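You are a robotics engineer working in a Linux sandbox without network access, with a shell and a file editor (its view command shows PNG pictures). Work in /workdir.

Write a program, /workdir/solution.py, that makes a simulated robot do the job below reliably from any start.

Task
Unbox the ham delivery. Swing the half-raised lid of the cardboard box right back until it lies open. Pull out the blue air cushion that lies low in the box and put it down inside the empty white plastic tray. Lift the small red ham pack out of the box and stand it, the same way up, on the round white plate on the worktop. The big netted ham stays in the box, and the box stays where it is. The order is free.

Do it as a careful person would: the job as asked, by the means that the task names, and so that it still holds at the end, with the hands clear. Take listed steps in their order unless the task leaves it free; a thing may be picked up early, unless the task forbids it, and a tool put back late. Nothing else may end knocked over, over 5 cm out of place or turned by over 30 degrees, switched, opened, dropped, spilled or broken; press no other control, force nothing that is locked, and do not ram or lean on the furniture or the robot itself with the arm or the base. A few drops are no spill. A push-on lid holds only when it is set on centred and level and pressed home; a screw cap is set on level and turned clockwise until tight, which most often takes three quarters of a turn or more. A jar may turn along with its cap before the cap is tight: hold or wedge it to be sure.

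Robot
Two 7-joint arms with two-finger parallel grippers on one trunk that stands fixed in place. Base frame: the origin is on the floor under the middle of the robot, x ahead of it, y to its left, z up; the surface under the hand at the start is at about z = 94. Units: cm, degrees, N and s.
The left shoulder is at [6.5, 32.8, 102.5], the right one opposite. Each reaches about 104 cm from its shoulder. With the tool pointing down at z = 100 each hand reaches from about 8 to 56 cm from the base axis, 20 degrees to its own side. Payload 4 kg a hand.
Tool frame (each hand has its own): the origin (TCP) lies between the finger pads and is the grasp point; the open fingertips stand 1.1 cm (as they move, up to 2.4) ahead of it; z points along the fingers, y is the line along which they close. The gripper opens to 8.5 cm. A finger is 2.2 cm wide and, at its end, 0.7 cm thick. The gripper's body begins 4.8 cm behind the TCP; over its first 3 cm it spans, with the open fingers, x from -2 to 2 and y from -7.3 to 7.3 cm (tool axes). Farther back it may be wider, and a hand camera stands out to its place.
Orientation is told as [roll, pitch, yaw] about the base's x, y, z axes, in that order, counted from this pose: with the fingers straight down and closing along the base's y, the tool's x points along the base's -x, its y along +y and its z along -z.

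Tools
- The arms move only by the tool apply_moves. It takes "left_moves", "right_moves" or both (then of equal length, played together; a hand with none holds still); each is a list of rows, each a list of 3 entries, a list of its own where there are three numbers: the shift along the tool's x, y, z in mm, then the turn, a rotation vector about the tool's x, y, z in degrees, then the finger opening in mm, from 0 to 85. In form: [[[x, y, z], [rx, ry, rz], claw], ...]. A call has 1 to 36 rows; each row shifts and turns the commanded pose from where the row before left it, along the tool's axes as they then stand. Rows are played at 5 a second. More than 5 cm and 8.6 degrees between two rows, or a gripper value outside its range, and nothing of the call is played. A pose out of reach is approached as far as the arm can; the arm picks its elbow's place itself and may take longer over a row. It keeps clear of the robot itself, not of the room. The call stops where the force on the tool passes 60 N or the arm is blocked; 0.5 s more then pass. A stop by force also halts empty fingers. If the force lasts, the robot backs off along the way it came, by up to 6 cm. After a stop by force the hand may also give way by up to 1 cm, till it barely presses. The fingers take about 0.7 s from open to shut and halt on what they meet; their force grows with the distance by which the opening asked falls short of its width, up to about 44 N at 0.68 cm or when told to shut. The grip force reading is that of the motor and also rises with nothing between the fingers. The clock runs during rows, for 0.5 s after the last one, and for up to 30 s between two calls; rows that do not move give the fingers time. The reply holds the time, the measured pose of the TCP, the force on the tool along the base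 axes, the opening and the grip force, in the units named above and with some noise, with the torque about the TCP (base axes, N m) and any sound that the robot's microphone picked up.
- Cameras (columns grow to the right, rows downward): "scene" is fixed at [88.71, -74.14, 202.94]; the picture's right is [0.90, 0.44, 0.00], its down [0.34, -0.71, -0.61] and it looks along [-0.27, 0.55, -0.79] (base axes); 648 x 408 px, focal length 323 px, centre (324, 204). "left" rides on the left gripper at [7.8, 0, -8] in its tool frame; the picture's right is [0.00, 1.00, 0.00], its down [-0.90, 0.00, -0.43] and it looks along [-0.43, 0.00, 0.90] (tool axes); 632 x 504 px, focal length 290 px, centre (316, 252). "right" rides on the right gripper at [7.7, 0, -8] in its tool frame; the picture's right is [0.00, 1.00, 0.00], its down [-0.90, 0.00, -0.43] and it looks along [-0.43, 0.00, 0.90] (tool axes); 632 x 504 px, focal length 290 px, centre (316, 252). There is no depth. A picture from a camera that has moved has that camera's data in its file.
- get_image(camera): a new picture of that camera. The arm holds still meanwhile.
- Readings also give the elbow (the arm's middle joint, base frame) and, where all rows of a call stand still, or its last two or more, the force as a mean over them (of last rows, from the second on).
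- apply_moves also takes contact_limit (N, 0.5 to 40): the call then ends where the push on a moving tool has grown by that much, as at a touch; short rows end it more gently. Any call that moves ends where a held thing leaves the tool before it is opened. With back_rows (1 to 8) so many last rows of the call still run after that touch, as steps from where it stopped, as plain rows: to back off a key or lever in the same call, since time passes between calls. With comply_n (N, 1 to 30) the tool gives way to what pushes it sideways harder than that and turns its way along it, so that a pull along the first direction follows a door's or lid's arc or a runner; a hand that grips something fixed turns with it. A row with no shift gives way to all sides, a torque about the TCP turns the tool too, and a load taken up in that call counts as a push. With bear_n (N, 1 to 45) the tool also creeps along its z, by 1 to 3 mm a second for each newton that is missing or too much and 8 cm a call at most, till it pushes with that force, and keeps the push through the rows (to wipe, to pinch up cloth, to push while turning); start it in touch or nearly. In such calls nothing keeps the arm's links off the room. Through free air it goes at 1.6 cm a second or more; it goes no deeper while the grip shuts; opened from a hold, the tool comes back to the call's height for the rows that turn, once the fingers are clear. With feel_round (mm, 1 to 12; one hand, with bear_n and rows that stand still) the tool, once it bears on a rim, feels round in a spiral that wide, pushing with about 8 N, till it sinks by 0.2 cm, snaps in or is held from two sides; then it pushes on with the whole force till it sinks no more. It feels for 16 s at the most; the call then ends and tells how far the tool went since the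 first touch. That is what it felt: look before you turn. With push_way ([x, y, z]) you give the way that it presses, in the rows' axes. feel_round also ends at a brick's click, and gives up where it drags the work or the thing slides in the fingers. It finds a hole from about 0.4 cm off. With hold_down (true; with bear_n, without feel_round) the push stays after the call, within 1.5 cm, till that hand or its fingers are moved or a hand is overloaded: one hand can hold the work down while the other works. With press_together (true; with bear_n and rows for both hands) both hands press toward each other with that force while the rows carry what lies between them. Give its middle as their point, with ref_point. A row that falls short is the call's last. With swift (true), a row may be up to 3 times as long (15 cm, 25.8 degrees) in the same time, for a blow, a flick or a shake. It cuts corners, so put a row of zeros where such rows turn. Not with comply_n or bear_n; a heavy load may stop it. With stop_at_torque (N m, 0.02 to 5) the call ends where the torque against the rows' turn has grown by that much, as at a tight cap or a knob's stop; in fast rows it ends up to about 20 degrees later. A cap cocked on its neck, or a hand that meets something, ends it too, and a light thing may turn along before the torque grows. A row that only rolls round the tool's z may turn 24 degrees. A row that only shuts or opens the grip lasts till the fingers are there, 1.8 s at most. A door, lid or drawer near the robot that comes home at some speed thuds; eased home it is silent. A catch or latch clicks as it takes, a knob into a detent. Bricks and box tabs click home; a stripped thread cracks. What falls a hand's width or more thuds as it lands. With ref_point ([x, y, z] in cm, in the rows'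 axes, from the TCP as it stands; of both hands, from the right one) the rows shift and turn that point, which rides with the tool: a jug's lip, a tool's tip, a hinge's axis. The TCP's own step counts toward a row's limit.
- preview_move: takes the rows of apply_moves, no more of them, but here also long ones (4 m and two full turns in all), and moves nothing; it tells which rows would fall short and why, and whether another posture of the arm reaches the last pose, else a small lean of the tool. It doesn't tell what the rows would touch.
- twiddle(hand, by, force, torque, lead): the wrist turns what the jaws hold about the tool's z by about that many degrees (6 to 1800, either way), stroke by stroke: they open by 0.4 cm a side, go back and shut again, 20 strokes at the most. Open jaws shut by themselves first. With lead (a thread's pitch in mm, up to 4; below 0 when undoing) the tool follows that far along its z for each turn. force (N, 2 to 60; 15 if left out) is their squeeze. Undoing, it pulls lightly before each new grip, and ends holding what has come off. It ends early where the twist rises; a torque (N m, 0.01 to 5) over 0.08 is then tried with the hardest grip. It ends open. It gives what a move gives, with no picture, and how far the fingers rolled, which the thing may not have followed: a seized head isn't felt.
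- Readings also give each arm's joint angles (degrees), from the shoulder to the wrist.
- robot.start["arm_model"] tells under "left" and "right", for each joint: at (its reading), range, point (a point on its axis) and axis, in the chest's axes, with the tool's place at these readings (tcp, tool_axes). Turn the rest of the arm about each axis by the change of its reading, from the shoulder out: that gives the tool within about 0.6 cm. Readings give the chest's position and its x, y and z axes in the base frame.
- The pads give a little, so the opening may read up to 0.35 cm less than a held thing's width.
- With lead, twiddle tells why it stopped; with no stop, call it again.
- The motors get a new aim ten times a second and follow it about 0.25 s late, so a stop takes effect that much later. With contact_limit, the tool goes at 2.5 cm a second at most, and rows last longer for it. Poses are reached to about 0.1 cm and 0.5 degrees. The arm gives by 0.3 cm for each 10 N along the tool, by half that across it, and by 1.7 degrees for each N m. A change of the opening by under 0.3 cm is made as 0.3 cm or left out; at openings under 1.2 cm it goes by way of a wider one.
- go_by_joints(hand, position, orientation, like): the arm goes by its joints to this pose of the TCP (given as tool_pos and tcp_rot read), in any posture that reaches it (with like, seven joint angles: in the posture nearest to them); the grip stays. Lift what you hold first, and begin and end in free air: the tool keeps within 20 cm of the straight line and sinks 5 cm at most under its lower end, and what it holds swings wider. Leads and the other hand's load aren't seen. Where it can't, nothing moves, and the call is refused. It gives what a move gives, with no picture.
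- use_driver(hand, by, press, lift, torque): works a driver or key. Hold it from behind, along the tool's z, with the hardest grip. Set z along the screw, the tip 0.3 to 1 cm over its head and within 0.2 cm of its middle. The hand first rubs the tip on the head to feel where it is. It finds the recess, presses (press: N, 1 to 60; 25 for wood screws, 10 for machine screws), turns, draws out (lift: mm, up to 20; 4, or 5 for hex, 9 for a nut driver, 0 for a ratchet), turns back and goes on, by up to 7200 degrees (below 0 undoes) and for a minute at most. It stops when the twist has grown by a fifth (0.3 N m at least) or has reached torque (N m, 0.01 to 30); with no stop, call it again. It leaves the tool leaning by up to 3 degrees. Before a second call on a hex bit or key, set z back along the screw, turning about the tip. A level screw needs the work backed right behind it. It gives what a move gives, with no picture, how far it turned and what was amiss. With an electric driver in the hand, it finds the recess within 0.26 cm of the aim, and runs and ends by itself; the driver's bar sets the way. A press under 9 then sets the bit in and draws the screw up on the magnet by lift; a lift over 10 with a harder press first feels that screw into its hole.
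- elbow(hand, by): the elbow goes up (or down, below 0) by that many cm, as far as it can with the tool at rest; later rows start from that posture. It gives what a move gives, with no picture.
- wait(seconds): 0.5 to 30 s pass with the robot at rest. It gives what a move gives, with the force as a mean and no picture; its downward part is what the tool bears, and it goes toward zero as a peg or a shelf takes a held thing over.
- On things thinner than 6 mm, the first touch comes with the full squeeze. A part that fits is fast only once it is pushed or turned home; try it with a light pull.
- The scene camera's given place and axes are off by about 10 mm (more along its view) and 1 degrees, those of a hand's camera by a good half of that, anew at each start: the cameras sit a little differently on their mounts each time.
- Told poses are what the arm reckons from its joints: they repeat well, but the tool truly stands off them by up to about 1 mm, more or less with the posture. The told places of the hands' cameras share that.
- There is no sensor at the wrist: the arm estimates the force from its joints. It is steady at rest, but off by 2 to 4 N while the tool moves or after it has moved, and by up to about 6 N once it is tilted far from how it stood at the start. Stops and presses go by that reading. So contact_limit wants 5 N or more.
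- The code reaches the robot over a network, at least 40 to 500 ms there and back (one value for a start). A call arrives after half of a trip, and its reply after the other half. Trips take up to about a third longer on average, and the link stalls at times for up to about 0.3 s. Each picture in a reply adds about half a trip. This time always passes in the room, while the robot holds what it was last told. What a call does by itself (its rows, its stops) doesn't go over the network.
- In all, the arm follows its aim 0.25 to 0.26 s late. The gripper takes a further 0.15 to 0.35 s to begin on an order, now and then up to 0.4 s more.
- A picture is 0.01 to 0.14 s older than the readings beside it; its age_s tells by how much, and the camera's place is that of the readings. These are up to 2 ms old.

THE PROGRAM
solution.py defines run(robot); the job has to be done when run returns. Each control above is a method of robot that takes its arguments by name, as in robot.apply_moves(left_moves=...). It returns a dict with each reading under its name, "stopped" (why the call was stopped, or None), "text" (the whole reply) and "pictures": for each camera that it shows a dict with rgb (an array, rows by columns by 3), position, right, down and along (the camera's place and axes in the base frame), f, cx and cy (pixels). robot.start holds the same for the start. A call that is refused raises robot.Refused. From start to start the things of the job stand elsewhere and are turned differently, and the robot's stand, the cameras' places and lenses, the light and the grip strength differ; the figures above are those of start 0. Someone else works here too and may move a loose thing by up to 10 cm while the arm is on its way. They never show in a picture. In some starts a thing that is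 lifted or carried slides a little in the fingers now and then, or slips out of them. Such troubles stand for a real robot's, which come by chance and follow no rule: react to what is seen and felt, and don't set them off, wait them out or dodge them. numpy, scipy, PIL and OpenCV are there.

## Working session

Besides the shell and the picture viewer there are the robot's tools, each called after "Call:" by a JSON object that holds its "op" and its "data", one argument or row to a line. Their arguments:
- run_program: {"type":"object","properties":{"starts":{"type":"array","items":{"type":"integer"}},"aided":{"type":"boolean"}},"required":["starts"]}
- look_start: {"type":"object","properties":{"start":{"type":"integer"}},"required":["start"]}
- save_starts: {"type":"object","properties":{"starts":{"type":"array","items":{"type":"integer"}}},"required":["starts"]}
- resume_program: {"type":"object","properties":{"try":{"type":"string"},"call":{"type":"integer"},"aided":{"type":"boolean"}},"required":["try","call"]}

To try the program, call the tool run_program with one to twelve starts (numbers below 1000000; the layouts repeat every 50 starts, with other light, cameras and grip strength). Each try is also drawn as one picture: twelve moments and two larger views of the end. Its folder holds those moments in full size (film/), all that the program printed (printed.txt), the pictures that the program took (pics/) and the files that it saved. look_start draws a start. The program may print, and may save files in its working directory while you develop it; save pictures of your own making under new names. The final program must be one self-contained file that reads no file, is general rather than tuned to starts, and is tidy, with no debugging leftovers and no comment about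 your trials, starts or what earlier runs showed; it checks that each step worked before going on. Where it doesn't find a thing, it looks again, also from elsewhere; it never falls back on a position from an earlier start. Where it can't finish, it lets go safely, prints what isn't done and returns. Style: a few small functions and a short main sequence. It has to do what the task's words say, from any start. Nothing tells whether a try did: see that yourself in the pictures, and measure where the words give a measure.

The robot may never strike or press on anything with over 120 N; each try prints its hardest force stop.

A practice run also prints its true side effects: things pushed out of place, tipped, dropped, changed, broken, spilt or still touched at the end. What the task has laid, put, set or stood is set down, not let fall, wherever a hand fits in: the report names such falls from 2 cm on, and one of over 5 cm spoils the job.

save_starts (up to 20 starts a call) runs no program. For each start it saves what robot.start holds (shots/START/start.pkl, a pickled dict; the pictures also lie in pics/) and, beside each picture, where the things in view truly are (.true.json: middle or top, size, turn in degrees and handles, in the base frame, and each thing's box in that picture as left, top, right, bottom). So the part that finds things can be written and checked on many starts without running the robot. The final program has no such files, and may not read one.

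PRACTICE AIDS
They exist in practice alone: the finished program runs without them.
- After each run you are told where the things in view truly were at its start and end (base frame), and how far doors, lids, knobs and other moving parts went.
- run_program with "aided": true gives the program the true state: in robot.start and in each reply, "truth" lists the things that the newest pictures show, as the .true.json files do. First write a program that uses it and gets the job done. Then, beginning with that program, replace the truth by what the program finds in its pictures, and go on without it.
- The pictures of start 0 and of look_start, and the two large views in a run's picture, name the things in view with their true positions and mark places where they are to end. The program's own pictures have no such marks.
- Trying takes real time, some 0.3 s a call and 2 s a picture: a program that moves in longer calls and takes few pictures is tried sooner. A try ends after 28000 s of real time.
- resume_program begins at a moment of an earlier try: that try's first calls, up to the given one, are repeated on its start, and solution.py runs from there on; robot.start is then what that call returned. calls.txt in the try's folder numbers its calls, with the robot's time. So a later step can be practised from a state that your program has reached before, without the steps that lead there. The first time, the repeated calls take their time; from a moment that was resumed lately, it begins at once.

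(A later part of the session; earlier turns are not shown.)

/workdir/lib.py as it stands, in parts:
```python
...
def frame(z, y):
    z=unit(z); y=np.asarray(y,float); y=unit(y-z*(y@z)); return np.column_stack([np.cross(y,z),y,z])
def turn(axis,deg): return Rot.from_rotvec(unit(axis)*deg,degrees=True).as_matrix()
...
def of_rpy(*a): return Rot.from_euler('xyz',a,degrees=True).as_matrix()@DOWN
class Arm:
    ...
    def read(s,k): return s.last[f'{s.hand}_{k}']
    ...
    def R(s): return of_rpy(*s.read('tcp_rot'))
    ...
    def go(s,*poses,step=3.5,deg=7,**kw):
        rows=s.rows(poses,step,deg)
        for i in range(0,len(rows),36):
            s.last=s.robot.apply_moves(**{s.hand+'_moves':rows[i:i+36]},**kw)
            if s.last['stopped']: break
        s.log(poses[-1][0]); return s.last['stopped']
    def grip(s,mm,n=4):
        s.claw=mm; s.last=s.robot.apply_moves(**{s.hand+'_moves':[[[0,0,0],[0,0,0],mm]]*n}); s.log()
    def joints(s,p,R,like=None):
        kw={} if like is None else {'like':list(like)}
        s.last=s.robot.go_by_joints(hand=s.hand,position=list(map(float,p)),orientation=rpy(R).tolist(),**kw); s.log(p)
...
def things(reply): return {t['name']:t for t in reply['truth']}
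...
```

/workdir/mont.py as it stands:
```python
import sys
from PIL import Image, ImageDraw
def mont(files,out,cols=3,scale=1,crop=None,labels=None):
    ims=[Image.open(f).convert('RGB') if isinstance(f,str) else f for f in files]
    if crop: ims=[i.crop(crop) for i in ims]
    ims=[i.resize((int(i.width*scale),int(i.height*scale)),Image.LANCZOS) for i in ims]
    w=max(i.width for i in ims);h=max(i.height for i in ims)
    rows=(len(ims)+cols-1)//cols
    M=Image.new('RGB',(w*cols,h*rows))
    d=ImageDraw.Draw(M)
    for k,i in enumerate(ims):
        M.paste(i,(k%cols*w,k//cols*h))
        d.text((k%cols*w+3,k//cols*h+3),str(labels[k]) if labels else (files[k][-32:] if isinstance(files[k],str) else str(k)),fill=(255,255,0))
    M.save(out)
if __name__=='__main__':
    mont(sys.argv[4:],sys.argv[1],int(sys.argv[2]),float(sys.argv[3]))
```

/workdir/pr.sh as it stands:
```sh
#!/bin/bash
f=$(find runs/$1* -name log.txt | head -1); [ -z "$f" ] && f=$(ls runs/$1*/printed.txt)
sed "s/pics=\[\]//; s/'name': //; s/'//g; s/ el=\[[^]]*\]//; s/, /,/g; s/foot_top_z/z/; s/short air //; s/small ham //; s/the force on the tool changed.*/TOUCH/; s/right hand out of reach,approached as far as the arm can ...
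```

```bash
cd /workdir && cat x9.py | sed -n 1,60p | tail -32; ./pr.sh 012_start2 130 | tail -32
```

```text
    beta=np.degrees(np.arccos(np.clip((31.4**2+n*n-42.1**2)/(2*31.4*n),-1,1)))
    return np.degrees(np.arccos(d@R[:,2]/n))-beta<112
def lean(p,R,lim=71.5):
    p=np.array(p,float); ax=np.cross(p-SH,Z)
    for t in range(0,40):
        Q=turn(ax,t)@R
        if reachable(p,Q,lim): break
    return p,Q
def get(robot,name,cam='right'):
    for c in (cam,'scene'):
        T=things(robot.get_image(camera=c))
        if name in T:
            print('   ',{k:v for k,v in T[name].items() if k in('name','centre','now','corners','yaw','tilt')}); return T[name]
import builtins
_out=[]
def print(*a): _out.append(" ".join(map(str,a)))
def run(robot):
    try: main(robot)
    finally: open("log.txt","w").write("\n".join(_out)+"\n")
def main(robot):
    A=Arm(robot,'right'); A.claw=85
    for tilt,dy in ((0,0),(3,0),(6,0),(9,0),(6,1.2),(6,-1.2),(6,0)):
        P=things(robot.get_image(camera='scene'))['small ham pack']; p=np.array(P['centre'])
        R=turn(Z,P['yaw']-90)@turn(Y,-tilt)@of_rpy(0,0,-90)
        g=p+[0,dy,0]
        A.go((g-4*R[:,2],R),step=1)
        A.go((g,R),step=.4,contact_limit=6); z=A.p[2]
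        out=[]
        for dz in (0.2,1.2,2.2,3.2) if dy==0 else (0.2,):
            A.go((g-(z+dz-g[2])*R[:,2],R),step=1); A.grip(0); out.append((round(A.p[2],1),A.read('finger_gap'))); A.grip(85)
        P=things(robot.get_image(camera='scene'))['small ham pack']
        print('RES',tilt,dy,'touch',z,[(float(a),b) for a,b in out],(np.array(P['centre'])-p).round(1),P['yaw'],P['tilt'])
t=202.1 r p=[68.53,-23.52,103.16] err=None r=[8.8,-0.3,-91.0] F=[-1.0,1.2,-1.6] gap=8.51/0.1 q=[-1,43,-27,51,22,82,69] 
t=203.4 r p=[68.36,-23.48,104.12] err=0.03 r=[9.1,0.3,-91.0] F=[0.4,0.4,-1.7] gap=8.51/0.0 q=[-2,42,-28,50,21,82,70] 
t=205.7 r p=[68.4,-23.47,104.17] err=None r=[9.2,0.3,-91.0] F=[1.1,-1.2,0.6] gap=6.62/42.2 q=[-2,42,-28,50,21,82,70] 
t=207.7 r p=[68.35,-23.47,104.08] err=None r=[9.2,0.3,-91.0] F=[-1.4,0.7,-0.8] gap=8.51/0.1 q=[-2,42,-28,50,21,82,70] 
RES 9 0 touch 101.0 [(101.2,6.96),(102.2,6.96),(103.2,6.96),(104.2,6.62)] [-0.1  0.   0. ] 89.0 0
t=210.0 r p=[68.48,-22.32,104.04] err=0.07 r=[5.8,-0.1,-91.1] F=[-0.8,-1.0,-1.2] gap=8.51/0.0 q=[1,46,-27,42,21,89,70] 
t=212.9 r p=[68.85,-22.27,100.88] err=0.88 r=[5.8,-0.1,-91.1] F=[-0.6,-0.3,1.0] gap=8.51/0.1 q=[0,46,-26,47,21,84,69] stopped in r
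t=214.1 r p=[68.72,-22.33,101.09] err=0.08 r=[6.2,0.1,-91.1] F=[-1.4,0.7,-1.5] gap=8.51/0.2 q=[0,46,-27,48,21,84,69] 
t=216.1 r p=[68.72,-22.33,101.11] err=None r=[6.3,0.1,-91.1] F=[-1.5,0.7,0.4] gap=6.7/42.8 q=[0,46,-27,48,21,84,69] 
t=218.3 r p=[68.72,-22.32,101.03] err=None r=[6.3,0.1,-91.1] F=[-0.1,0.3,0.2] gap=8.51/0.1 q=[0,46,-27,48,21,83,69] 
RES 6 1.2 touch 100.88 [(101.1,6.7)] [-0.1  0.   0. ] 89.0 0
t=221.0 r p=[68.44,-24.72,103.98] err=0.06 r=[6.0,-0.1,-90.6] F=[-0.2,0.1,-0.5] gap=8.51/0.1 q=[-2,45,-27,45,20,88,72] 
t=223.9 r p=[68.69,-24.66,100.95] err=0.96 r=[5.9,-0.1,-91.2] F=[0.0,-0.5,2.0] gap=8.51/0.1 q=[-2,46,-26,49,21,83,71] stopped in r
t=224.9 r p=[68.65,-24.78,101.16] err=0.09 r=[5.9,-0.1,-91.2] F=[0.4,-0.4,-0.1] gap=8.51/0.1 q=[-2,45,-26,49,20,84,71] 
t=227.2 r p=[68.65,-24.73,101.21] err=None r=[6.0,0.0,-90.9] F=[0.5,-0.6,1.4] gap=6.99/42.3 q=[-2,45,-27,49,20,83,71] 
t=229.2 r p=[68.65,-24.73,101.12] err=None r=[6.0,0.0,-90.9] F=[-1.2,0.7,-0.6] gap=8.47/0.0 q=[-2,45,-27,49,20,83,71] 
RES 6 -1.2 touch 100.95 [(101.2,6.99)] [-0.1  0.1  0. ] 88.0 0
t=232.1 r p=[68.28,-23.39,104.03] err=0.05 r=[6.1,0.0,-91.9] F=[-1.3,-0.7,-1.7] gap=8.47/0.0 q=[0,45,-26,45,20,88,70] 
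t=235.2 r p=[68.68,-23.43,100.96] err=0.96 r=[6.1,0.0,-92.0] F=[-0.5,0.1,1.6] gap=8.47/0.1 q=[-1,46,-26,49,20,83,69] stopped in ro
t=236.2 r p=[68.51,-23.33,101.16] err=0.1 r=[6.1,0.0,-91.9] F=[0.8,-1.4,-0.9] gap=8.47/0.0 q=[-1,45,-26,49,20,83,69] 
t=238.5 r p=[68.54,-23.37,101.2] err=None r=[6.1,0.1,-92.0] F=[-0.6,-0.2,1.1] gap=6.92/42.0 q=[-1,45,-26,49,20,83,69] 
t=240.8 r p=[68.54,-23.37,101.11] err=None r=[6.1,0.1,-92.0] F=[-0.8,1.1,-0.3] gap=8.51/0.0 q=[-1,45,-26,49,20,83,69] 
t=242.1 r p=[68.46,-23.43,102.21] err=0.07 r=[5.7,-0.1,-92.0] F=[0.7,-0.2,-1.0] gap=8.51/0.0 q=[0,45,-26,47,20,86,70] 
t=244.5 r p=[68.46,-23.44,102.2] err=None r=[5.7,-0.1,-92.0] F=[0.2,-0.2,-0.9] gap=6.96/43.2 q=[0,45,-26,47,20,86,70] 
t=246.7 r p=[68.46,-23.44,102.2] err=None r=[5.7,-0.1,-92.0] F=[0.4,0.0,-1.1] gap=8.51/0.1 q=[0,45,-26,47,20,86,70] 
t=247.8 r p=[68.39,-23.3,103.04] err=0.14 r=[6.1,0.1,-92.1] F=[-0.3,-0.7,-1.0] gap=8.51/0.1 q=[0,45,-26,46,20,86,70] 
t=250.1 r p=[68.37,-23.32,103.07] err=None r=[6.1,0.1,-92.1] F=[-0.2,-0.8,-0.6] gap=6.96/42.4 q=[0,45,-26,46,20,86,70] 
t=252.3 r p=[68.37,-23.32,103.07] err=None r=[6.1,0.1,-92.1] F=[-0.2,-0.7,-0.7] gap=8.51/0.1 q=[0,45,-26,46,20,86,70] 
t=253.5 r p=[68.19,-23.41,104.18] err=0.09 r=[6.1,0.1,-92.0] F=[0.4,-0.3,-1.0] gap=8.51/0.1 q=[0,44,-26,45,20,88,70] 
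t=255.9 r p=[68.27,-23.42,104.27] err=None r=[6.0,0.0,-92.1] F=[-0.2,1.5,1.7] gap=6.55/41.7 q=[0,45,-26,44,20,88,70] 
t=258.0 r p=[68.25,-23.42,104.18] err=None r=[6.0,0.0,-92.1] F=[-0.1,-0.7,-1.1] gap=8.51/0.2 q=[0,45,-26,44,20,88,70] 
RES 6 0 touch 100.96 [(101.2,6.92),(102.2,6.96),(103.1,6.96),(104.3,6.55)] [-0.1 -0.1  0. ] 88.0 0
```

```bash
cd /workdir && cat > x10.py <<'EOF'
X,Y,Z=np.eye(3)
SH=np.array([6.5,-32.8,102.5])
def reachable(p,R,lim=71.5):
    d=p-31*R[:,2]-SH; n=np.linalg.norm(d)
    if n>lim: return False
    beta=np.degrees(np.arccos(np.clip((31.4**2+n*n-42.1**2)/(2*31.4*n),-1,1)))
    return np.degrees(np.arccos(d@R[:,2]/n))-beta<112
def lean(p,R,lim=71.5):
    p=np.array(p,float); ax=np.cross(p-SH,Z)
    for t in range(0,40):
        Q=turn(ax,t)@R
        if reachable(p,Q,lim): break
    return p,Q
import json
_out=[]; _pics=[]; T={}
def print(*a): _out.append(" ".join(map(str,a)))
def get(robot,label,name=None,cam='right'):
    r=robot.get_image(camera=cam); t=things(r); T.update(t)
    _pics.append(dict(label=label,cam=cam,truth={k:dict(v) for k,v in T.items()},seen=list(t),p=r['right_tool_pos'],r=r['right_tcp_rot'],gap=r['right_finger_gap']))
    if name:
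        print('   ',label,name in t,{k:v for k,v in T[name].items() if k in('name','centre','now','corners','yaw','tilt')}); return T[name]
def run(robot):
    try: main(robot)
    finally:
        open("log.txt","w").write("\n".join(_out)+"\n"); json.dump(_pics,open('pics.json','w'),default=lambda o:np.asarray(o).tolist())
V=turn(X,25)@of_rpy(0,0,-90)
def above(p): return lean(np.array(p,float)-V@[7.8,0,-8],V)
def main(robot):
    T.update(things(robot.start))
    hx,hy,hz=T['far side flap']['pivot']
    A=Arm(robot,'right'); L=Arm(robot,'left')
    L.go(([27,45,118],None))
    A.joints([34,-45,124],of_rpy(0,0,-90),like=[-20,0,0,85,0,90,70])
    A.go(lean([hx-10,hy-38,126],turn(Z,-25)@turn(X,50)@of_rpy(0,0,-90))); get(robot,'box')
    def pose(a,r=19):
        a=np.radians(a); p=np.array([hx+14,hy-r*np.cos(a),hz+r*np.sin(a)])
        return p,frame([0.55,0.8,-0.3],[0,0,-1])
    A.claw=0
    A.go(([hx+2,hy-36,124],pose(0)[1]))
    A.go(pose(50),*[pose(a) for a in range(60,121,10)],step=2)
    A.go(pose(60)); A.claw=85
    A.go(above([hx-4,hy-8,142])); get(robot,'lid','box lid'); get(robot,'lid',cam='scene')
    # cushion
    W=turn(X,30)@of_rpy(0,0,-90)
    for attempt in range(3):
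        t=T['cutlery tray']['centre']
        A.go(above([t[0],t[1]-4,135])); get(robot,'tray','cutlery tray')
        c=np.array(T['short air cushion']['centre'])
        A.go(above(c+[12,-4,32])); get(robot,'cushion1','short air cushion')
        A.claw=45
        A.go(lean(c+[2.5,-10,15],W))
        C=get(robot,'cushion2','short air cushion'); c=np.array(C['centre'])
        if C['top_z']<106: print('FLAT'); break
        g=c+[2.3,-9.2,5.3]; R=turn(Y,8)@W
        A.go(lean(g-6*R[:,2],R)); get(robot,'cushion3')
        A.go(lean(g,R),step=1,contact_limit=8); R=A.R
        A.grip(0)
        if A.go(lean(g+[0.5,0,5],R),step=1): continue
        if A.go(lean(g+[-1,-1,18],W),step=1.5): continue
        get(robot,'cushion held','short air cushion')
        for k in range(2):
            tr=T['cutlery tray']
            t=np.array(tr['centre']); yaw=(tr['yaw']+90)%180-90
            Rz=turn(Z,yaw); t[2]=98
            t=t+Rz@[4.0-9.2,0,0]
            def pose(a,dy,dz): return t+Rz@[0,dy,dz], Rz@turn(Y,5)@turn(Z,-90)@turn(Y,a)@R
            if A.go(lean(*pose(10+25*k,-2*k,24-10*k)),step=2.5): break
            get(robot,'tray held%d'%k,'short air cushion');print(T['cutlery tray']['centre'])
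        if A.last['stopped']: continue
        A.go(pose(55,-5,9),step=1.5)
        A.go(pose(55,-5.2,4.0),step=1,contact_limit=8); get(robot,'laid','short air cushion')
        A.grip(40)
        A.go((A.p-6*A.R[:,2]+[0,0,1],None),step=1)
        A.go(lean(*pose(15,-6,18)))
        break
    t=T['cutlery tray']['centre']; A.claw=85
    A.go(above([t[0],t[1]-4,135])); get(robot,'tray after','short air cushion'); print(T['cutlery tray']['centre'],T['cutlery tray']['yaw'])
    t=T['side plate']['centre']
    A.go(above([t[0],t[1]-4,135])); get(robot,'plate','side plate')
    W=of_rpy(0,0,-90)
    # pack
    for attempt in range(4):
        A.claw=85
        P=T['small ham pack']; p=np.array(P['centre'])
        A.go(above(p+[-6,0,30])); P=get(robot,'pack1','small ham pack')
        if P['tilt']>15: print('TIPPED'); return
        for k in range(2):
            p=np.array(P['centre']); R=turn(Z,P['yaw']%180-90)@turn(Y,-7)@W
            g=p+[-.15,-.4,1.3]
            A.go(lean(g-(11,7)[k]*R[:,2],R,73)); P=get(robot,'pack%d'%(k+2),'small ham pack')
        p=np.array(P['centre']); g=p+[-.15,-.4,1.3]
        A.go(lean(g-5*R[:,2],R,73),lean(g,R,73),step=1,contact_limit=8)
        A.grip(0); get(robot,'pack gripped','small ham pack')
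        if A.go(lean(g+[-.3,.5,3],R,73),step=1): get(robot,'slip','small ham pack'); continue
        if A.go(lean(g+[-1.5,1,10],R,73),lean(g+[-5,1,18],R),step=1.5): get(robot,'slip','small ham pack'); continue
        get(robot,'pack lifted','small ham pack')
        pl=np.array(T['side plate']['centre']); R=turn(Y,-7)@W
        if A.go(([pl[0],pl[1]-.4,g[2]+18],R),step=2.5): get(robot,'slip','small ham pack'); continue
        get(robot,'plate held0','small ham pack')
        pl=np.array(T['side plate']['centre'])
        if A.go(([pl[0],pl[1]-.4,g[2]+4],R),step=1.5): get(robot,'slip','small ham pack'); continue
        get(robot,'plate held1','small ham pack'); print(T['side plate']['centre'])
        A.go(([pl[0],pl[1]-.4,g[2]-1.5],R),step=.3,contact_limit=6)
        A.grip(85)
        A.go((A.p-14*A.R[:,2],None),step=1.5); get(robot,'pack after0','small ham pack')
        A.go(above([pl[0],pl[1]-4,135])); get(robot,'pack after','small ham pack')
        break
    print('END')
EOF
cat lib.py x10.py > solution.py
```

```text
(no output)
```

Call:
{"op": "run_program", "data": {
  "starts": [6,4,1,13],
  "aided": true
}}

```text
start 6: the program crashed; ended at 18 s after 4 calls; force stops 0; side effects: none; picture: runs/013_start6/film.png
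truly, at the start (base frame, cm): box lid middle [81.8, -8.4, 123.2], turned to 70.6 degrees (shut 0.0, open 197.0); small ham pack middle [71.8, -28.6, 100.0], turned 90.0 degrees; side plate middle [38.5, -20.0, 95.0], turned 90.0 degrees; short air cushion middle [55.0, -18.5, 100.1]; cutlery tray middle [58.1, -49.9, 96.0], turned -5.0 degrees; far side flap middle [49.8, -13.7, 120.8], turned to 19.5 degrees (shut 0.0, open 80.0); far tuck tab middle [48.8, -20.8, 139.3], turned to 24.0 degrees (shut 0.0, open 80.0)
truly, at the end (base frame, cm): box lid middle [81.8, -8.4, 123.2], turned to 70.6 degrees (shut 0.0, open 197.0); small ham pack middle [71.8, -28.6, 100.0], turned 90.0 degrees; side plate middle [38.5, -20.0, 95.0], turned 90.0 degrees; short air cushion middle [55.0, -18.5, 100.1]; cutlery tray middle [58.1, -49.9, 96.0], turned -5.0 degrees; far tuck tab middle [48.8, -20.8, 139.3], turned to 24.0 degrees (shut 0.0, open 80.0); far side flap middle [49.8, -13.7, 120.8], turned to 19.5 degrees (shut 0.0, open 80.0)
truly, parts that move: box lid turns from 0 (shut) to 197 (open) degrees: 70.6 at the start, 70.6 to 70.6 on the way, 70.6 at the end; far side flap turns from 0 (shut) to 80 (open) degrees: 19.5 at the start, 19.5 to 19.5 on the way, 19.5 at the end; far tuck tab turns from 0 (shut) to 80 (open) degrees: 24 at the start, 24 to 24 on the way, 24 at the end
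Traceback (most recent call last):
  File "solution.py", line 72, in run
    try: main(robot)
         ~~~~^^^^^^^
  File "solution.py", line 83, in main
    A.go(lean([hx-10,hy-38,126],turn(Z,-25)@turn(X,50)@of_rpy(0,0,-90))); get(robot,'box')
                                                                          ~~~^^^^^^^^^^^^^
  File "solution.py", line 68, in get
    _pics.append(dict(label=label,cam=cam,truth={k:dict(v) for k,v in T.items()},seen=list(t),p=r['right_tool_pos'],r=r['right_tcp_rot'],gap=r['right_finger_gap']))
                                                                                                ~^^^^^^^^^^^^^^^^^^
KeyError: 'right_tool_pos'

start 4: the program crashed; ended at 19 s after 4 calls; force stops 0; side effects: none; picture: runs/013_start4/film.png
truly, at the start (base frame, cm): box lid middle [81.8, -3.4, 123.2], turned to 70.6 degrees (shut 0.0, open 197.0); small ham pack middle [71.8, -23.6, 100.0], turned 90.0 degrees; side plate middle [38.5, -15.0, 95.0], turned 90.0 degrees; short air cushion middle [55.0, -13.5, 100.1]; cutlery tray middle [50.1, -54.1, 96.0], turned -177.0 degrees; far side flap middle [49.8, -8.7, 120.8], turned to 19.5 degrees (shut 0.0, open 80.0); far tuck tab middle [48.8, -15.8, 139.3], turned to 24.0 degrees (shut 0.0, open 80.0)
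truly, at the end (base frame, cm): box lid middle [81.8, -3.4, 123.2], turned to 70.6 degrees (shut 0.0, open 197.0); small ham pack middle [71.8, -23.6, 100.0], turned 90.0 degrees; side plate middle [38.5, -15.0, 95.0], turned 90.0 degrees; short air cushion middle [55.0, -13.5, 100.1]; cutlery tray middle [50.1, -54.1, 96.0], turned -177.0 degrees; far tuck tab middle [48.8, -15.8, 139.3], turned to 24.0 degrees (shut 0.0, open 80.0); far side flap middle [49.8, -8.7, 120.8], turned to 19.5 degrees (shut 0.0, open 80.0)
truly, parts that move: box lid turns from 0 (shut) to 197 (open) degrees: 70.6 at the start, 70.6 to 70.6 on the way, 70.6 at the end; far side flap turns from 0 (shut) to 80 (open) degrees: 19.5 at the start, 19.5 to 19.5 on the way, 19.5 at the end; far tuck tab turns from 0 (shut) to 80 (open) degrees: 24 at the start, 24 to 24 on the way, 24 at the end
Traceback (most recent call last):
  File "solution.py", line 72, in run
    try: main(robot)
         ~~~~^^^^^^^
  File "solution.py", line 83, in main
    A.go(lean([hx-10,hy-38,126],turn(Z,-25)@turn(X,50)@of_rpy(0,0,-90))); get(robot,'box')
                                                                          ~~~^^^^^^^^^^^^^
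  File "solution.py", line 68, in get
    _pics.append(dict(label=label,cam=cam,truth={k:dict(v) for k,v in T.items()},seen=list(t),p=r['right_tool_pos'],r=r['right_tcp_rot'],gap=r['right_finger_gap']))
                                                                                                ~^^^^^^^^^^^^^^^^^^
KeyError: 'right_tool_pos'

start 1: the program crashed; ended at 18 s after 4 calls; force stops 0; side effects: none; picture: runs/013_start1/film.png
truly, at the start (base frame, cm): box lid middle [86.8, -3.4, 123.2], turned to 70.6 degrees (shut 0.0, open 197.0); small ham pack middle [76.8, -23.6, 100.0], turned 90.0 degrees; side plate middle [40.0, -18.2, 95.0], turned 90.0 degrees; short air cushion middle [60.0, -13.5, 100.1]; cutlery tray middle [61.0, -47.0, 96.0], turned -180.0 degrees; far side flap middle [54.8, -8.7, 120.8], turned to 19.5 degrees (shut 0.0, open 80.0); far tuck tab middle [53.8, -15.8, 139.3], turned to 24.0 degrees (shut 0.0, open 80.0)
truly, at the end (base frame, cm): box lid middle [86.8, -3.4, 123.2], turned to 70.6 degrees (shut 0.0, open 197.0); small ham pack middle [76.8, -23.6, 100.0], turned 90.0 degrees; side plate middle [40.0, -18.2, 95.0], turned 90.0 degrees; short air cushion middle [60.0, -13.5, 100.1]; cutlery tray middle [61.0, -47.0, 96.0], turned -180.0 degrees; far tuck tab middle [53.8, -15.8, 139.3], turned to 24.0 degrees (shut 0.0, open 80.0); far side flap middle [54.8, -8.7, 120.8], turned to 19.5 degrees (shut 0.0, open 80.0)
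truly, parts that move: box lid turns from 0 (shut) to 197 (open) degrees: 70.6 at the start, 70.6 to 70.6 on the way, 70.6 at the end; far side flap turns from 0 (shut) to 80 (open) degrees: 19.5 at the start, 19.5 to 19.5 on the way, 19.5 at the end; far tuck tab turns from 0 (shut) to 80 (open) degrees: 24 at the start, 24 to 24 on the way, 24 at the end
Traceback (most recent call last):
  File "solution.py", line 72, in run
    try: main(robot)
         ~~~~^^^^^^^
  File "solution.py", line 83, in main
    A.go(lean([hx-10,hy-38,126],turn(Z,-25)@turn(X,50)@of_rpy(0,0,-90))); get(robot,'box')
                                                                          ~~~^^^^^^^^^^^^^
  File "solution.py", line 68, in get
    _pics.append(dict(label=label,cam=cam,truth={k:dict(v) for k,v in T.items()},seen=list(t),p=r['right_tool_pos'],r=r['right_tcp_rot'],gap=r['right_finger_gap']))
                                                                                                ~^^^^^^^^^^^^^^^^^^
KeyError: 'right_tool_pos'

start 13: the program crashed; ended at 13 s after 4 calls; force stops 0; side effects: none; picture: runs/013_start13/film.png
truly, at the start (base frame, cm): box lid middle [81.8, 6.6, 123.2], turned to 70.6 degrees (shut 0.0, open 197.0); small ham pack middle [71.8, -13.6, 100.0], turned 90.0 degrees; side plate middle [36.0, -8.8, 95.0], turned 3.0 degrees; short air cushion middle [55.0, -3.5, 100.1]; cutlery tray middle [51.6, -36.5, 96.0], turned -1.0 degrees; far side flap middle [49.8, 1.3, 120.8], turned to 19.5 degrees (shut 0.0, open 80.0); far tuck tab middle [48.8, -5.8, 139.3], turned to 24.0 degrees (shut 0.0, open 80.0)
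truly, at the end (base frame, cm): box lid middle [81.8, 6.6, 123.2], turned to 70.6 degrees (shut 0.0, open 197.0); small ham pack middle [71.8, -13.6, 100.0], turned 90.0 degrees; side plate middle [36.0, -8.8, 95.0], turned 3.0 degrees; short air cushion middle [55.0, -3.5, 100.1]; cutlery tray middle [51.6, -36.5, 96.0], turned -1.0 degrees; far tuck tab middle [48.8, -5.8, 139.3], turned to 24.0 degrees (shut 0.0, open 80.0); far side flap middle [49.8, 1.3, 120.8], turned to 19.5 degrees (shut 0.0, open 80.0)
truly, parts that move: box lid turns from 0 (shut) to 197 (open) degrees: 70.6 at the start, 70.6 to 70.6 on the way, 70.6 at the end; far side flap turns from 0 (shut) to 80 (open) degrees: 19.5 at the start, 19.5 to 19.5 on the way, 19.5 at the end; far tuck tab turns from 0 (shut) to 80 (open) degrees: 24 at the start, 24 to 24 on the way, 24 at the end
Traceback (most recent call last):
  File "solution.py", line 72, in run
    try: main(robot)
         ~~~~^^^^^^^
  File "solution.py", line 83, in main
    A.go(lean([hx-10,hy-38,126],turn(Z,-25)@turn(X,50)@of_rpy(0,0,-90))); get(robot,'box')
                                                                          ~~~^^^^^^^^^^^^^
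  File "solution.py", line 68, in get
    _pics.append(dict(label=label,cam=cam,truth={k:dict(v) for k,v in T.items()},seen=list(t),p=r['right_tool_pos'],r=r['right_tcp_rot'],gap=r['right_finger_gap']))
                                                                                                ~^^^^^^^^^^^^^^^^^^
KeyError: 'right_tool_pos'
```

```bash
cd /workdir && rm -rf runs/013_* && sed -i "s/,p=r\['right_tool_pos'\],r=r\['right_tcp_rot'\],gap=r\['right_finger_gap'\]))/,**ARM()))/; s/    A=Arm(robot,'right'); L=Arm(robot,'left')/    A=Arm(robot,'right'); L=Arm(robot,'left')\n    global ARM; ARM=lambda: dict(p=A.p,R=A.R,gap=A.read('finger_gap'))/" x10.py && cat lib.py x10.py > solution.py && grep -n "ARM" x10.py
```

```text
19:    _pics.append(dict(label=label,cam=cam,truth={k:dict(v) for k,v in T.items()},seen=list(t),**ARM()))
32:    global ARM; ARM=lambda: dict(p=A.p,R=A.R,gap=A.read('finger_gap'))
```

Call:
{"op": "run_program", "data": {
  "starts": [6],
  "aided": true
}}

```text
start 6: the program ran to its end; ended at 98 s after 51 calls; force stops 0; side effects: ham tip tipped; ham tip was dropped, not set down; small ham pack was let fall 7 cm into its place; picture: runs/014_start6/film.png
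truly, at the start (base frame, cm): box lid middle [81.8, -8.4, 123.2], turned to 70.6 degrees (shut 0.0, open 197.0); small ham pack middle [71.8, -28.6, 100.0], turned 90.0 degrees; side plate middle [38.5, -20.0, 95.0], turned 90.0 degrees; short air cushion middle [55.0, -18.5, 100.1]; cutlery tray middle [58.1, -49.9, 96.0], turned -5.0 degrees; far side flap middle [49.8, -13.7, 120.8], turned to 19.5 degrees (shut 0.0, open 80.0); far tuck tab middle [48.8, -20.8, 139.3], turned to 24.0 degrees (shut 0.0, open 80.0)
truly, at the end (base frame, cm): box lid middle [81.8, 11.6, 103.6], turned to 198.3 degrees (shut 0.0, open 197.0); small ham pack middle [69.5, -22.4, 97.9], turned 169.0 degrees; side plate middle [38.5, -20.0, 95.0], turned 90.0 degrees; short air cushion middle [62.2, -50.5, 98.3]; cutlery tray middle [58.1, -49.9, 96.0], turned -5.0 degrees; cardboard box middle [81.8, -18.7, 101.1], turned 90.0 degrees; far tuck tab middle [48.8, 31.8, 103.7], turned to 24.0 degrees (shut 0.0, open 80.0); netted ham middle [80.9, -14.9, 100.6], turned 90.0 degrees; far side flap middle [49.8, 13.0, 109.3], turned to 19.5 degrees (shut 0.0, open 80.0); delivery note middle [87.7, -52.3, 94.3], its own corners [[92.8, -59.7, 94.2], [92.8, -59.7, 94.2], [92.8, -59.7, 94.1], [92.8, -59.7, 94.2]], 27% lying open; clear document bag middle [89.2, -52.3, 94.2], its own corners [[79.3, -43.0, 94.1], [79.8, -62.0, 94.1], [98.4, -61.5, 94.3], [97.9, -42.6, 94.3]], 100% lying open
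truly, parts that move: box lid turns from 0 (shut) to 197 (open) degrees: 70.6 at the start, 70.6 to 198.3 on the way, 198.3 at the end; far side flap turns from 0 (shut) to 80 (open) degrees: 19.5 at the start, 19.5 to 19.5 on the way, 19.5 at the end; far tuck tab turns from 0 (shut) to 80 (open) degrees: 24 at the start, 24 to 24 on the way, 24 at the end; front flap turns from 90 (shut) to 21 (open) degrees: 22 at the start, 22 to 22 on the way, 22 at the end
```

```bash
cd /workdir && ./pr.sh 014_start6 200 | tail -32; ls runs/014_start6/pics | grep png | tr '\n' ' '; python3 mont.py tmp/a.png 5 0.58 $(ls runs/014_start6/pics/*right.png | tail -n +2)
```

```text
t=59.0 r p=[52.87,-49.45,121.89] err=0.12 r=[-20.0,23.5,164.9] F=[-1.1,0.9,-0.8] gap=1.95/23.2 q=[-47,14,-16,67,-22,84,21] 
    tray held0 True {cushion,centre: [61.8,-48.9,115.4],corners: [[49.1,-50.8,125.4],[72.2,-57.3,123.4],[74.5,-48.7,108.3],[49.8,-43.1,112.2]]}
[58.1,-49.9,96.0]
t=60.9 r p=[52.8,-51.43,112.05] err=0.07 r=[-45.1,16.3,154.3] F=[0.0,-0.5,0.4] gap=1.95/22.9 q=[-60,25,-18,80,-40,81,33] 
    tray held1 True {cushion,centre: [61.9,-48.7,106.4],corners: [[48.9,-54.0,114.5],[71.8,-60.1,110.1],[74.7,-46.2,100.0],[50.2,-41.5,105.8]]}
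[58.1,-49.9,96.0]
t=62.6 r p=[52.46,-54.47,107.03] err=0.06 r=[-63.8,8.5,148.3] F=[-1.7,0.3,-1.2] gap=1.95/22.5 q=[-66,40,-19,80,-49,86,38] 
t=65.4 r p=[52.32,-54.59,101.9] err=0.18 r=[-63.7,8.4,148.3] F=[-0.5,0.7,-0.5] gap=1.95/22.5 q=[-66,43,-18,84,-49,82,44] 
    laid True {cushion,centre: [61.9,-50.4,98.6],corners: [[48.2,-57.7,103.2],[71.1,-63.0,98.3],[75.5,-46.3,95.3],[50.4,-43.0,99.4]]}
t=67.5 r p=[52.34,-54.59,101.92] err=None r=[-63.8,8.0,148.3] F=[-1.0,0.7,-1.1] gap=4.08/0.1 q=[-66,43,-18,84,-49,82,44] 
t=69.5 r p=[49.2,-58.93,105.62] err=0.09 r=[-63.7,8.0,148.1] F=[-0.4,0.7,-2.1] gap=4.08/0.0 q=[-70,43,-17,76,-47,91,40] 
t=72.2 r p=[52.37,-55.46,115.96] err=0.06 r=[-24.5,22.4,162.7] F=[-0.6,0.1,-0.8] gap=4.08/0.1 q=[-54,20,-14,71,-27,81,31] 
t=76.0 r p=[58.13,-57.66,124.34] err=0.14 r=[23.7,12.2,-82.3] F=[0.0,0.4,-1.2] gap=8.51/0.0 q=[-45,37,-28,25,-6,107,117] 
    tray after True {cushion,centre: [62.2,-50.5,98.3],corners: [[47.9,-57.3,101.0],[70.8,-63.5,98.4],[76.2,-47.1,95.8],[51.2,-42.5,99.3]]}
[58.1,-49.9,96.0] -5.0
t=79.4 r p=[38.45,-27.63,124.55] err=0.12 r=[0.1,24.7,-90.0] F=[-0.1,0.7,0.6] gap=8.51/0.1 q=[-43,6,-34,70,-22,108,92] 
    plate True {side plate,centre: [38.5,-20.0,95.0],yaw: 90.0,tilt: 0}
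t=82.9 r p=[65.83,-32.34,119.49] err=0.07 r=[10.9,25.2,-85.2] F=[-0.4,0.4,-0.9] gap=8.51/0.2 q=[-20,44,-32,23,-4,107,88] 
    pack1 True {pack,centre: [71.8,-28.6,100.0],yaw: 90.0,tilt: 0}
t=84.9 r p=[70.33,-28.93,112.17] err=0.09 r=[7.2,0.0,-90.1] F=[0.1,0.9,0.1] gap=8.51/0.0 q=[1,50,-17,16,16,108,84] 
    pack2 True {pack,centre: [71.8,-28.6,100.0],yaw: 90.0,tilt: 0}
t=86.9 r p=[70.84,-28.93,108.23] err=0.08 r=[7.0,-0.1,-90.2] F=[-0.4,-1.1,-0.2] gap=8.51/0.0 q=[-1,48,-18,28,15,98,82] 
    pack3 True {pack,centre: [71.8,-28.6,100.0],yaw: 90.0,tilt: 0}
t=90.7 r p=[71.62,-29.13,101.31] err=0.13 r=[6.9,-0.1,-89.7] F=[0.1,-0.1,-0.1] gap=8.51/0.0 q=[-2,48,-18,42,15,85,81] 
t=92.7 r p=[71.61,-29.03,101.43] err=None r=[7.1,-0.1,-89.8] F=[0.5,-0.4,1.8] gap=6.96/22.6 q=[-2,48,-18,42,15,85,81] 
    pack gripped True {pack,centre: [71.7,-28.6,100.0],yaw: 90.0,tilt: 0}
t=94.2 r p=[71.4,-28.49,104.15] err=0.16 r=[7.0,0.0,-89.7] F=[1.1,0.4,-5.3] gap=6.96/21.8 q=[-1,48,-18,37,14,90,81] 
t=96.0 r p=[70.21,-28.04,111.01] err=9.02 r=[7.0,0.2,-90.2] F=[-0.7,-0.5,-0.2] gap=0.0/16.9 q=[1,49,-17,21,15,104,82] stopped in row 5 (right hand): the held thing left the tool
    slip True {pack,centre: [69.5,-22.4,97.9],yaw: 169.0,tilt: 92}
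t=97.9 r p=[63.48,-26.06,117.36] err=0.04 r=[1.4,25.1,-89.6] F=[0.6,2.1,-0.2] gap=8.51/0.0 q=[-13,44,-30,27,-5,108,80] 
    pack1 True {pack,centre: [69.5,-22.4,97.9],yaw: 169.0,tilt: 92}
TIPPED
000_left.png 000_right.png 000_scene.png 005_right.png 013_right.png 014_scene.png 016_right.png 019_right.png 021_right.png 023_right.png 030_right.png 032_right.png 035_right.png 038_right.png 045_right.png 047_right.png 050_right.png 052_right.png 054_right.png 058_right.png 062_right.png 064_right.png 
```

View /workdir/tmp/a.png

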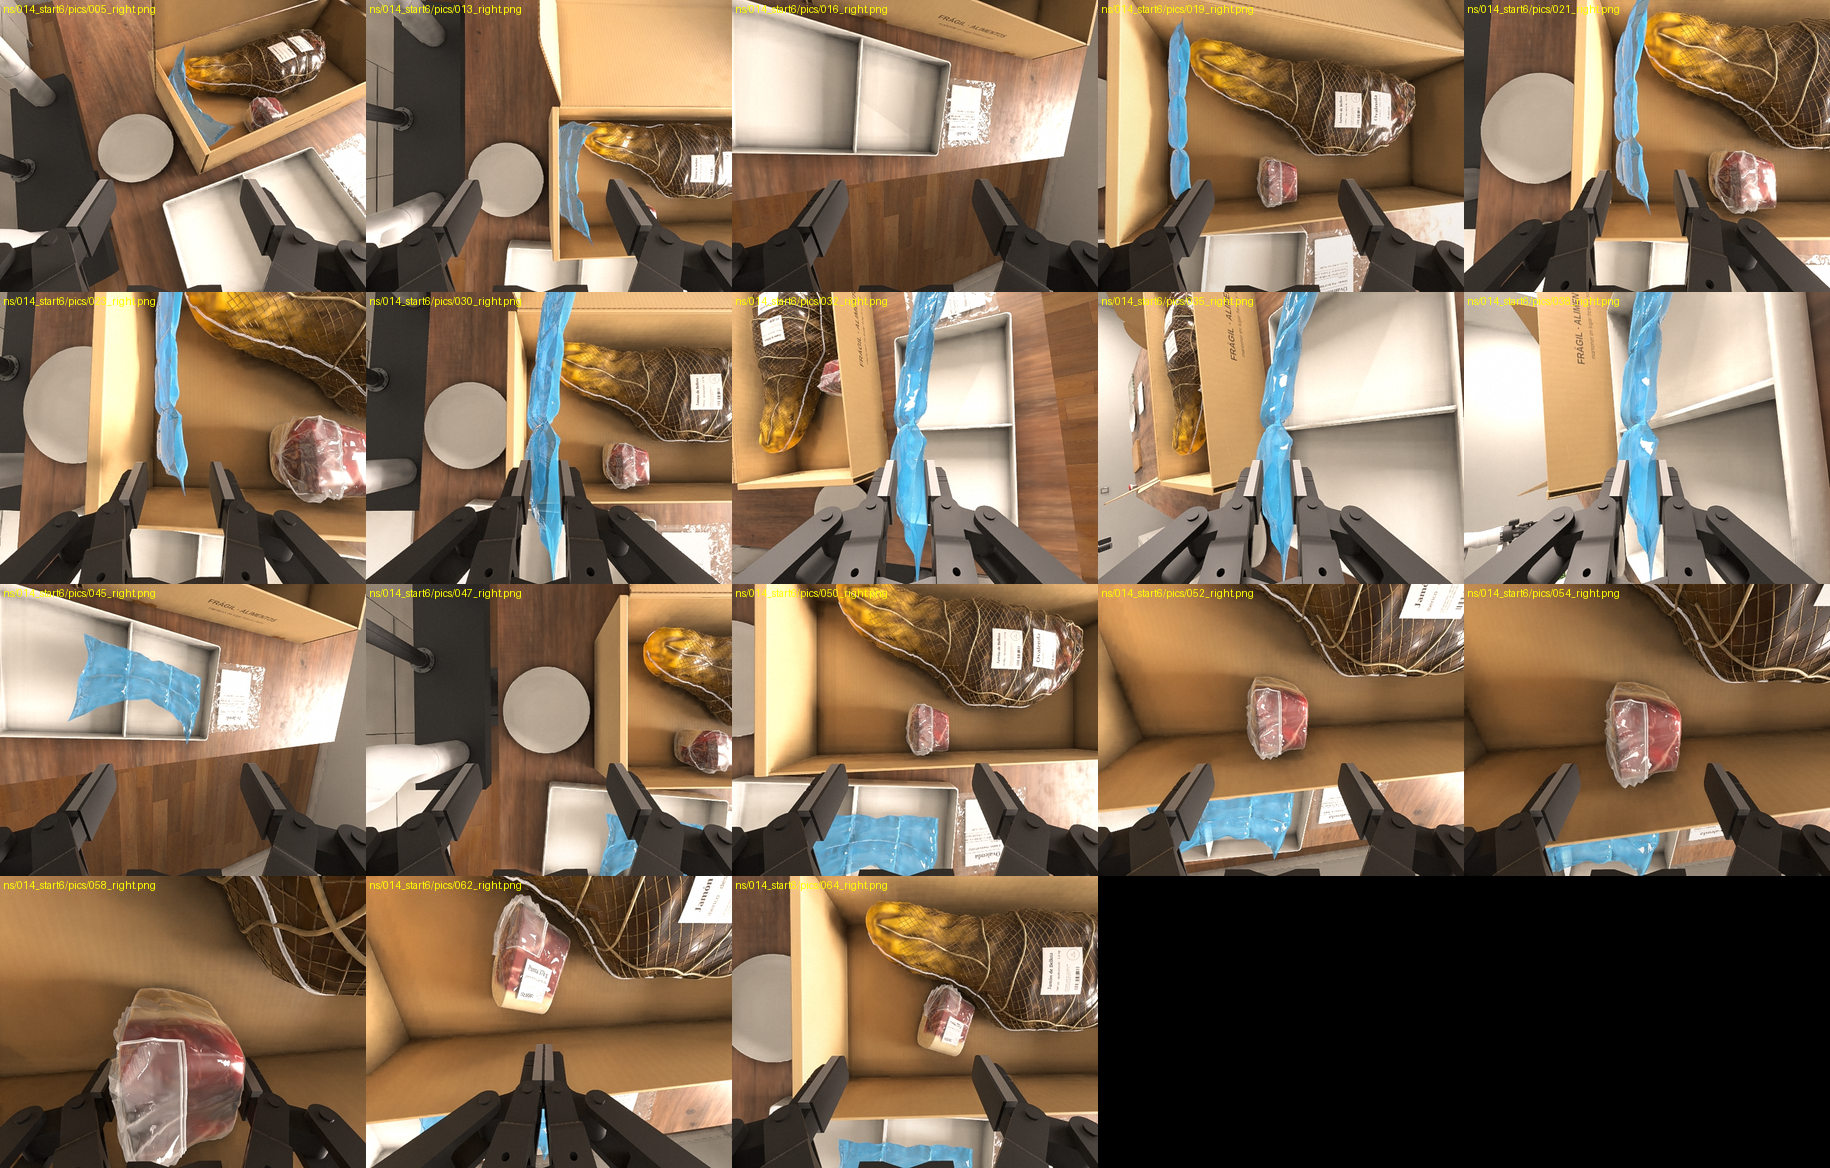

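```bash
cd /workdir && for d in runs/010_* runs/011_*; do echo -n "$d: "; f=$d/log.txt; [ -f $f ] || f=$d/printed.txt; grep -o "gap=[67]\.[0-9]*/[1-9][0-9]\.[0-9]" $f | tr '\n' ' ' | sed 's/gap=//g' | cut -c1-150; echo " slips: $(grep -c 'held thing left' $f)"; done; tail -12 runs/014_start6/calls.txt | cut -c1-150; ./pr.sh 011_start4 170 | tail -42 | head -30
```

```text
runs/010_start2: 7.07/42.9 7.07/42.2 7.1/42.4 7.1/42.8 7.1/42.2 7.1/42.9 7.1/42.9 7.1/42.9 
 slips: 0
runs/010_start3: 6.95/28.5 6.95/28.3 7.04/28.1 7.04/28.6 7.04/28.2 7.04/28.8 7.04/28.5 7.04/28.8 
 slips: 0
runs/010_start8: 6.93/20.6 6.93/21.0 7.07/20.8 7.07/20.9 7.07/20.5 7.07/20.6 7.07/20.1 7.07/20.5 
 slips: 0
runs/010_start9: 6.96/31.8 6.96/31.2 7.13/32.0 7.13/32.2 7.13/31.6 7.0/28.3 7.0/28.3 7.0/28.3 
 slips: 0
runs/011_start10: 7.13/25.9 7.13/25.5 7.08/25.7 7.08/25.6 7.08/25.4 6.87/21.2 6.87/21.1 6.87/21.0 
 slips: 0
runs/011_start11: 7.08/23.6 7.08/24.6 7.08/24.3 7.08/23.7 7.08/23.5 7.0/20.9 7.0/21.0 7.0/21.3 
 slips: 0
runs/011_start12: 6.99/44.0 6.99/44.6 7.07/44.0 7.07/44.3 7.07/44.3 7.07/43.7 7.07/44.3 7.07/44.1 
 slips: 0
runs/011_start4: 7.08/41.2 7.08/41.0 7.08/40.7 7.08/40.4 7.08/39.7 7.08/40.4 6.97/36.0 6.97/35.1 6.97/36.0 
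 slips: 1
runs/011_start5: 7.12/34.9 7.12/35.5 7.12/35.9 7.12/35.6 7.12/35.5 7.12/35.8 7.12/35.1 7.12/35.6 
 slips: 0
runs/011_start6: 7.12/22.9 7.12/22.6 7.12/22.8 6.11/22.6 7.12/22.3 7.12/23.0 7.07/23.2 7.07/22.4 
 slips: 3
runs/011_start7: 7.1/22.4 7.1/22.1 7.1/22.9 7.1/22.4 7.1/22.7 7.1/22.4 7.1/22.6 7.1/22.7 
 slips: 0
runs/011_start8: 6.96/20.7 6.96/20.1 7.07/20.5 7.07/20.3 7.07/20.8 7.07/20.5 7.07/20.3 7.07/20.2 
 slips: 0
40 84.9 s apply_moves
41 85.0 s get_image
42 86.9 s apply_moves
43 87.1 s get_image
44 90.7 s apply_moves
45 92.7 s apply_moves
46 92.9 s get_image
47 94.2 s apply_moves
48 96.0 s apply_moves
49 96.2 s get_image
50 97.9 s apply_moves
51 98.1 s get_image
t=77.6 r p=[70.17,-23.64,110.17] err=0.22 r=[5.3,0.7,-89.8] F=[-1.5,1.0,1.9] gap=8.51/0.4 q=[5,54,-28,14,25,109,78] 
    {pack,centre: [71.8,-23.6,100.0],yaw: 90.0,tilt: 0}
t=79.0 r p=[70.38,-23.62,109.78] err=0.23 r=[4.5,0.8,-90.4] F=[-0.7,1.2,0.4] gap=8.51/0.1 q=[6,56,-28,8,26,112,79] 
    {pack,centre: [71.8,-23.6,100.0],yaw: 90.0,tilt: 0}
t=83.4 r p=[71.83,-23.56,102.01] err=0.05 r=[0.2,0.0,-90.0] F=[0.0,1.3,0.1] gap=8.51/0.1 q=[6,61,-27,12,25,108,79] 
t=85.4 r p=[71.8,-23.6,102.08] err=None r=[0.2,0.0,-89.6] F=[0.3,0.5,0.5] gap=7.08/41.2 q=[6,61,-27,12,25,108,79] 
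    {pack,centre: [71.8,-23.6,100.0],yaw: 91.0,tilt: 0}
t=87.9 r p=[69.05,-23.59,102.1] err=0.12 r=[0.1,0.0,-89.7] F=[-0.3,-0.7,-0.5] gap=7.08/41.0 q=[1,53,-32,32,26,99,73] 
t=90.6 r p=[69.03,-23.6,102.24] err=None r=[0.1,0.0,-89.6] F=[-1.0,0.1,0.4] gap=8.48/0.0 q=[1,53,-32,32,26,99,73] 
t=91.6 r p=[69.02,-23.6,101.95] err=0.06 r=[0.1,0.0,-90.2] F=[-1.1,0.2,0.5] gap=8.48/0.0 q=[0,53,-32,32,26,98,73] 
    {pack,centre: [69.1,-23.6,100.0],yaw: 91.0,tilt: 0}
t=94.1 r p=[69.01,-23.6,101.99] err=None r=[0.1,0.0,-90.2] F=[-0.6,0.1,2.9] gap=7.08/40.7 q=[1,53,-32,32,26,98,73] 
    {pack,centre: [69.1,-23.6,100.0],yaw: 91.0,tilt: 0}
t=96.5 r p=[68.93,-23.61,105.15] err=0.16 r=[0.3,-0.2,-90.0] F=[-0.5,-0.6,2.5] gap=6.13/4.1 q=[3,54,-31,24,26,105,75] stopped in row 4 (right hand): the held thing left t
    {pack,centre: [68.9,-23.6,100.0],yaw: 90.0,tilt: 7}
t=98.7 r p=[64.91,-23.56,118.92] err=0.09 r=[9.9,1.6,-89.6] F=[0.1,0.5,-0.8] gap=8.51/0.1 q=[2,40,-32,25,24,108,74] 
    {pack,centre: [68.4,-24.2,100.0],yaw: 90.0,tilt: 0}
t=101.0 r p=[66.83,-24.24,110.0] err=0.08 r=[-0.1,0.0,-90.3] F=[-1.4,0.8,1.3] gap=8.51/0.1 q=[4,52,-29,18,25,112,77] 
    {pack,centre: [68.4,-24.2,100.0],yaw: 90.0,tilt: 0}
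t=102.3 r p=[67.01,-24.24,110.07] err=0.14 r=[0.0,0.0,-89.8] F=[-1.2,1.3,1.0] gap=8.51/0.1 q=[4,52,-29,16,25,113,77] 
    {pack,centre: [68.4,-24.2,100.0],yaw: 90.0,tilt: 0}
t=106.7 r p=[68.3,-24.21,102.02] err=0.1 r=[-0.1,0.0,-90.3] F=[-1.2,0.4,1.3] gap=8.51/0.0 q=[0,51,-30,35,23,97,73] 
t=108.8 r p=[68.29,-24.19,102.08] err=None r=[0.0,0.0,-90.3] F=[-0.6,0.6,3.8] gap=7.08/40.4 q=[0,51,-30,35,23,97,73] 
    {pack,centre: [68.4,-24.2,100.0],yaw: 90.0,tilt: 0}
    {pack,centre: [68.4,-24.2,100.0],yaw: 90.0,tilt: 0}
t=111.0 r p=[68.42,-24.17,104.9] err=0.11 r=[0.0,0.0,-89.8] F=[-0.7,3.1,-2.1] gap=7.08/39.7 q=[2,52,-29,28,23,103,75] 
    {pack,centre: [68.5,-24.2,102.8],yaw: 91.0,tilt: 0}
t=114.3 r p=[65.43,-24.27,120.0] err=0.08 r=[11.9,1.6,-89.8] F=[-2.6,0.4,-4.0] gap=7.08/40.4 q=[1,40,-33,24,25,107,75] 
    {side plate,centre: [38.5,-15.0,95.0],yaw: 90.0,tilt: 0}
t=117.8 r p=[38.45,-14.95,119.97] err=0.08 r=[0.3,-0.1,-90.0] F=[-1.3,0.3,-3.9] gap=6.97/36.0 q=[0,12,-39,68,8,103,53] 
```

```bash
cd /workdir && sed -n '1,/^V=turn/p' x10.py > head.py && echo 'def above(p): return lean(np.array(p,float)-V@[7.8,0,-8],V)' >> head.py && cat > x11.py <<'EOF'
def main(robot):
    A=Arm(robot,'right'); A.claw=0
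    global ARM; ARM=lambda: dict(p=A.p,R=A.R,gap=A.read('finger_gap'))
    g=A.p; R=A.R
    for k in range(1,13):
        s=A.go(lean(g+[-.1*k,.1*k,1.5*k],R,73),step=1.5)
        P=get(robot,'lift','small ham pack'); print('   rel',(np.array(P['centre'])-A.p).round(1))
        if s: break
EOF
cat lib.py head.py x11.py > solution.py
```

```text
(no output)
```

Call:
{"op": "resume_program", "data": {
  "try": "014_start6",
  "call": 45,
  "aided": true
}}

```text
start 6: the program ran to its end; ended at 99 s after 8 calls; force stops 0; side effects: ham tip tipped; ham tip was dropped, not set down; small ham pack was let fall 7 cm into its place; picture: runs/015_start6/film.png
truly, at the start (base frame, cm): box lid middle [81.8, -8.4, 123.2], turned to 70.6 degrees (shut 0.0, open 197.0); small ham pack middle [71.8, -28.6, 100.0], turned 90.0 degrees; side plate middle [38.5, -20.0, 95.0], turned 90.0 degrees; short air cushion middle [55.0, -18.5, 100.1]; cutlery tray middle [58.1, -49.9, 96.0], turned -5.0 degrees; far side flap middle [49.8, -13.7, 120.8], turned to 19.5 degrees (shut 0.0, open 80.0); far tuck tab middle [48.8, -20.8, 139.3], turned to 24.0 degrees (shut 0.0, open 80.0)
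truly, at the end (base frame, cm): box lid middle [81.8, 11.6, 103.6], turned to 198.3 degrees (shut 0.0, open 197.0); small ham pack middle [69.9, -23.3, 97.9], turned 163.0 degrees; side plate middle [38.5, -20.0, 95.0], turned 90.0 degrees; short air cushion middle [62.2, -50.5, 98.3]; cutlery tray middle [58.1, -49.9, 96.0], turned -5.0 degrees; cardboard box middle [81.8, -18.7, 101.1], turned 90.0 degrees; netted ham middle [80.9, -14.9, 100.6], turned 90.0 degrees; far tuck tab middle [48.8, 31.8, 103.7], turned to 24.0 degrees (shut 0.0, open 80.0); delivery note middle [87.7, -52.3, 94.3], its own corners [[92.8, -59.7, 94.2], [92.8, -59.7, 94.2], [92.8, -59.7, 94.1], [92.8, -59.7, 94.2]], 27% lying open; clear document bag middle [89.2, -52.3, 94.2], its own corners [[79.3, -43.0, 94.1], [79.8, -62.0, 94.1], [98.4, -61.5, 94.3], [97.9, -42.6, 94.3]], 100% lying open; far side flap middle [49.8, 13.0, 109.3], turned to 19.5 degrees (shut 0.0, open 80.0)
truly, parts that move: box lid turns from 0 (shut) to 197 (open) degrees: 70.6 at the start, 70.6 to 198.3 on the way, 198.3 at the end; far side flap turns from 0 (shut) to 80 (open) degrees: 19.5 at the start, 19.5 to 19.5 on the way, 19.5 at the end; far tuck tab turns from 0 (shut) to 80 (open) degrees: 24 at the start, 24 to 24 on the way, 24 at the end; front flap turns from 90 (shut) to 21 (open) degrees: 22 at the start, 22 to 22 on the way, 22 at the end
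```

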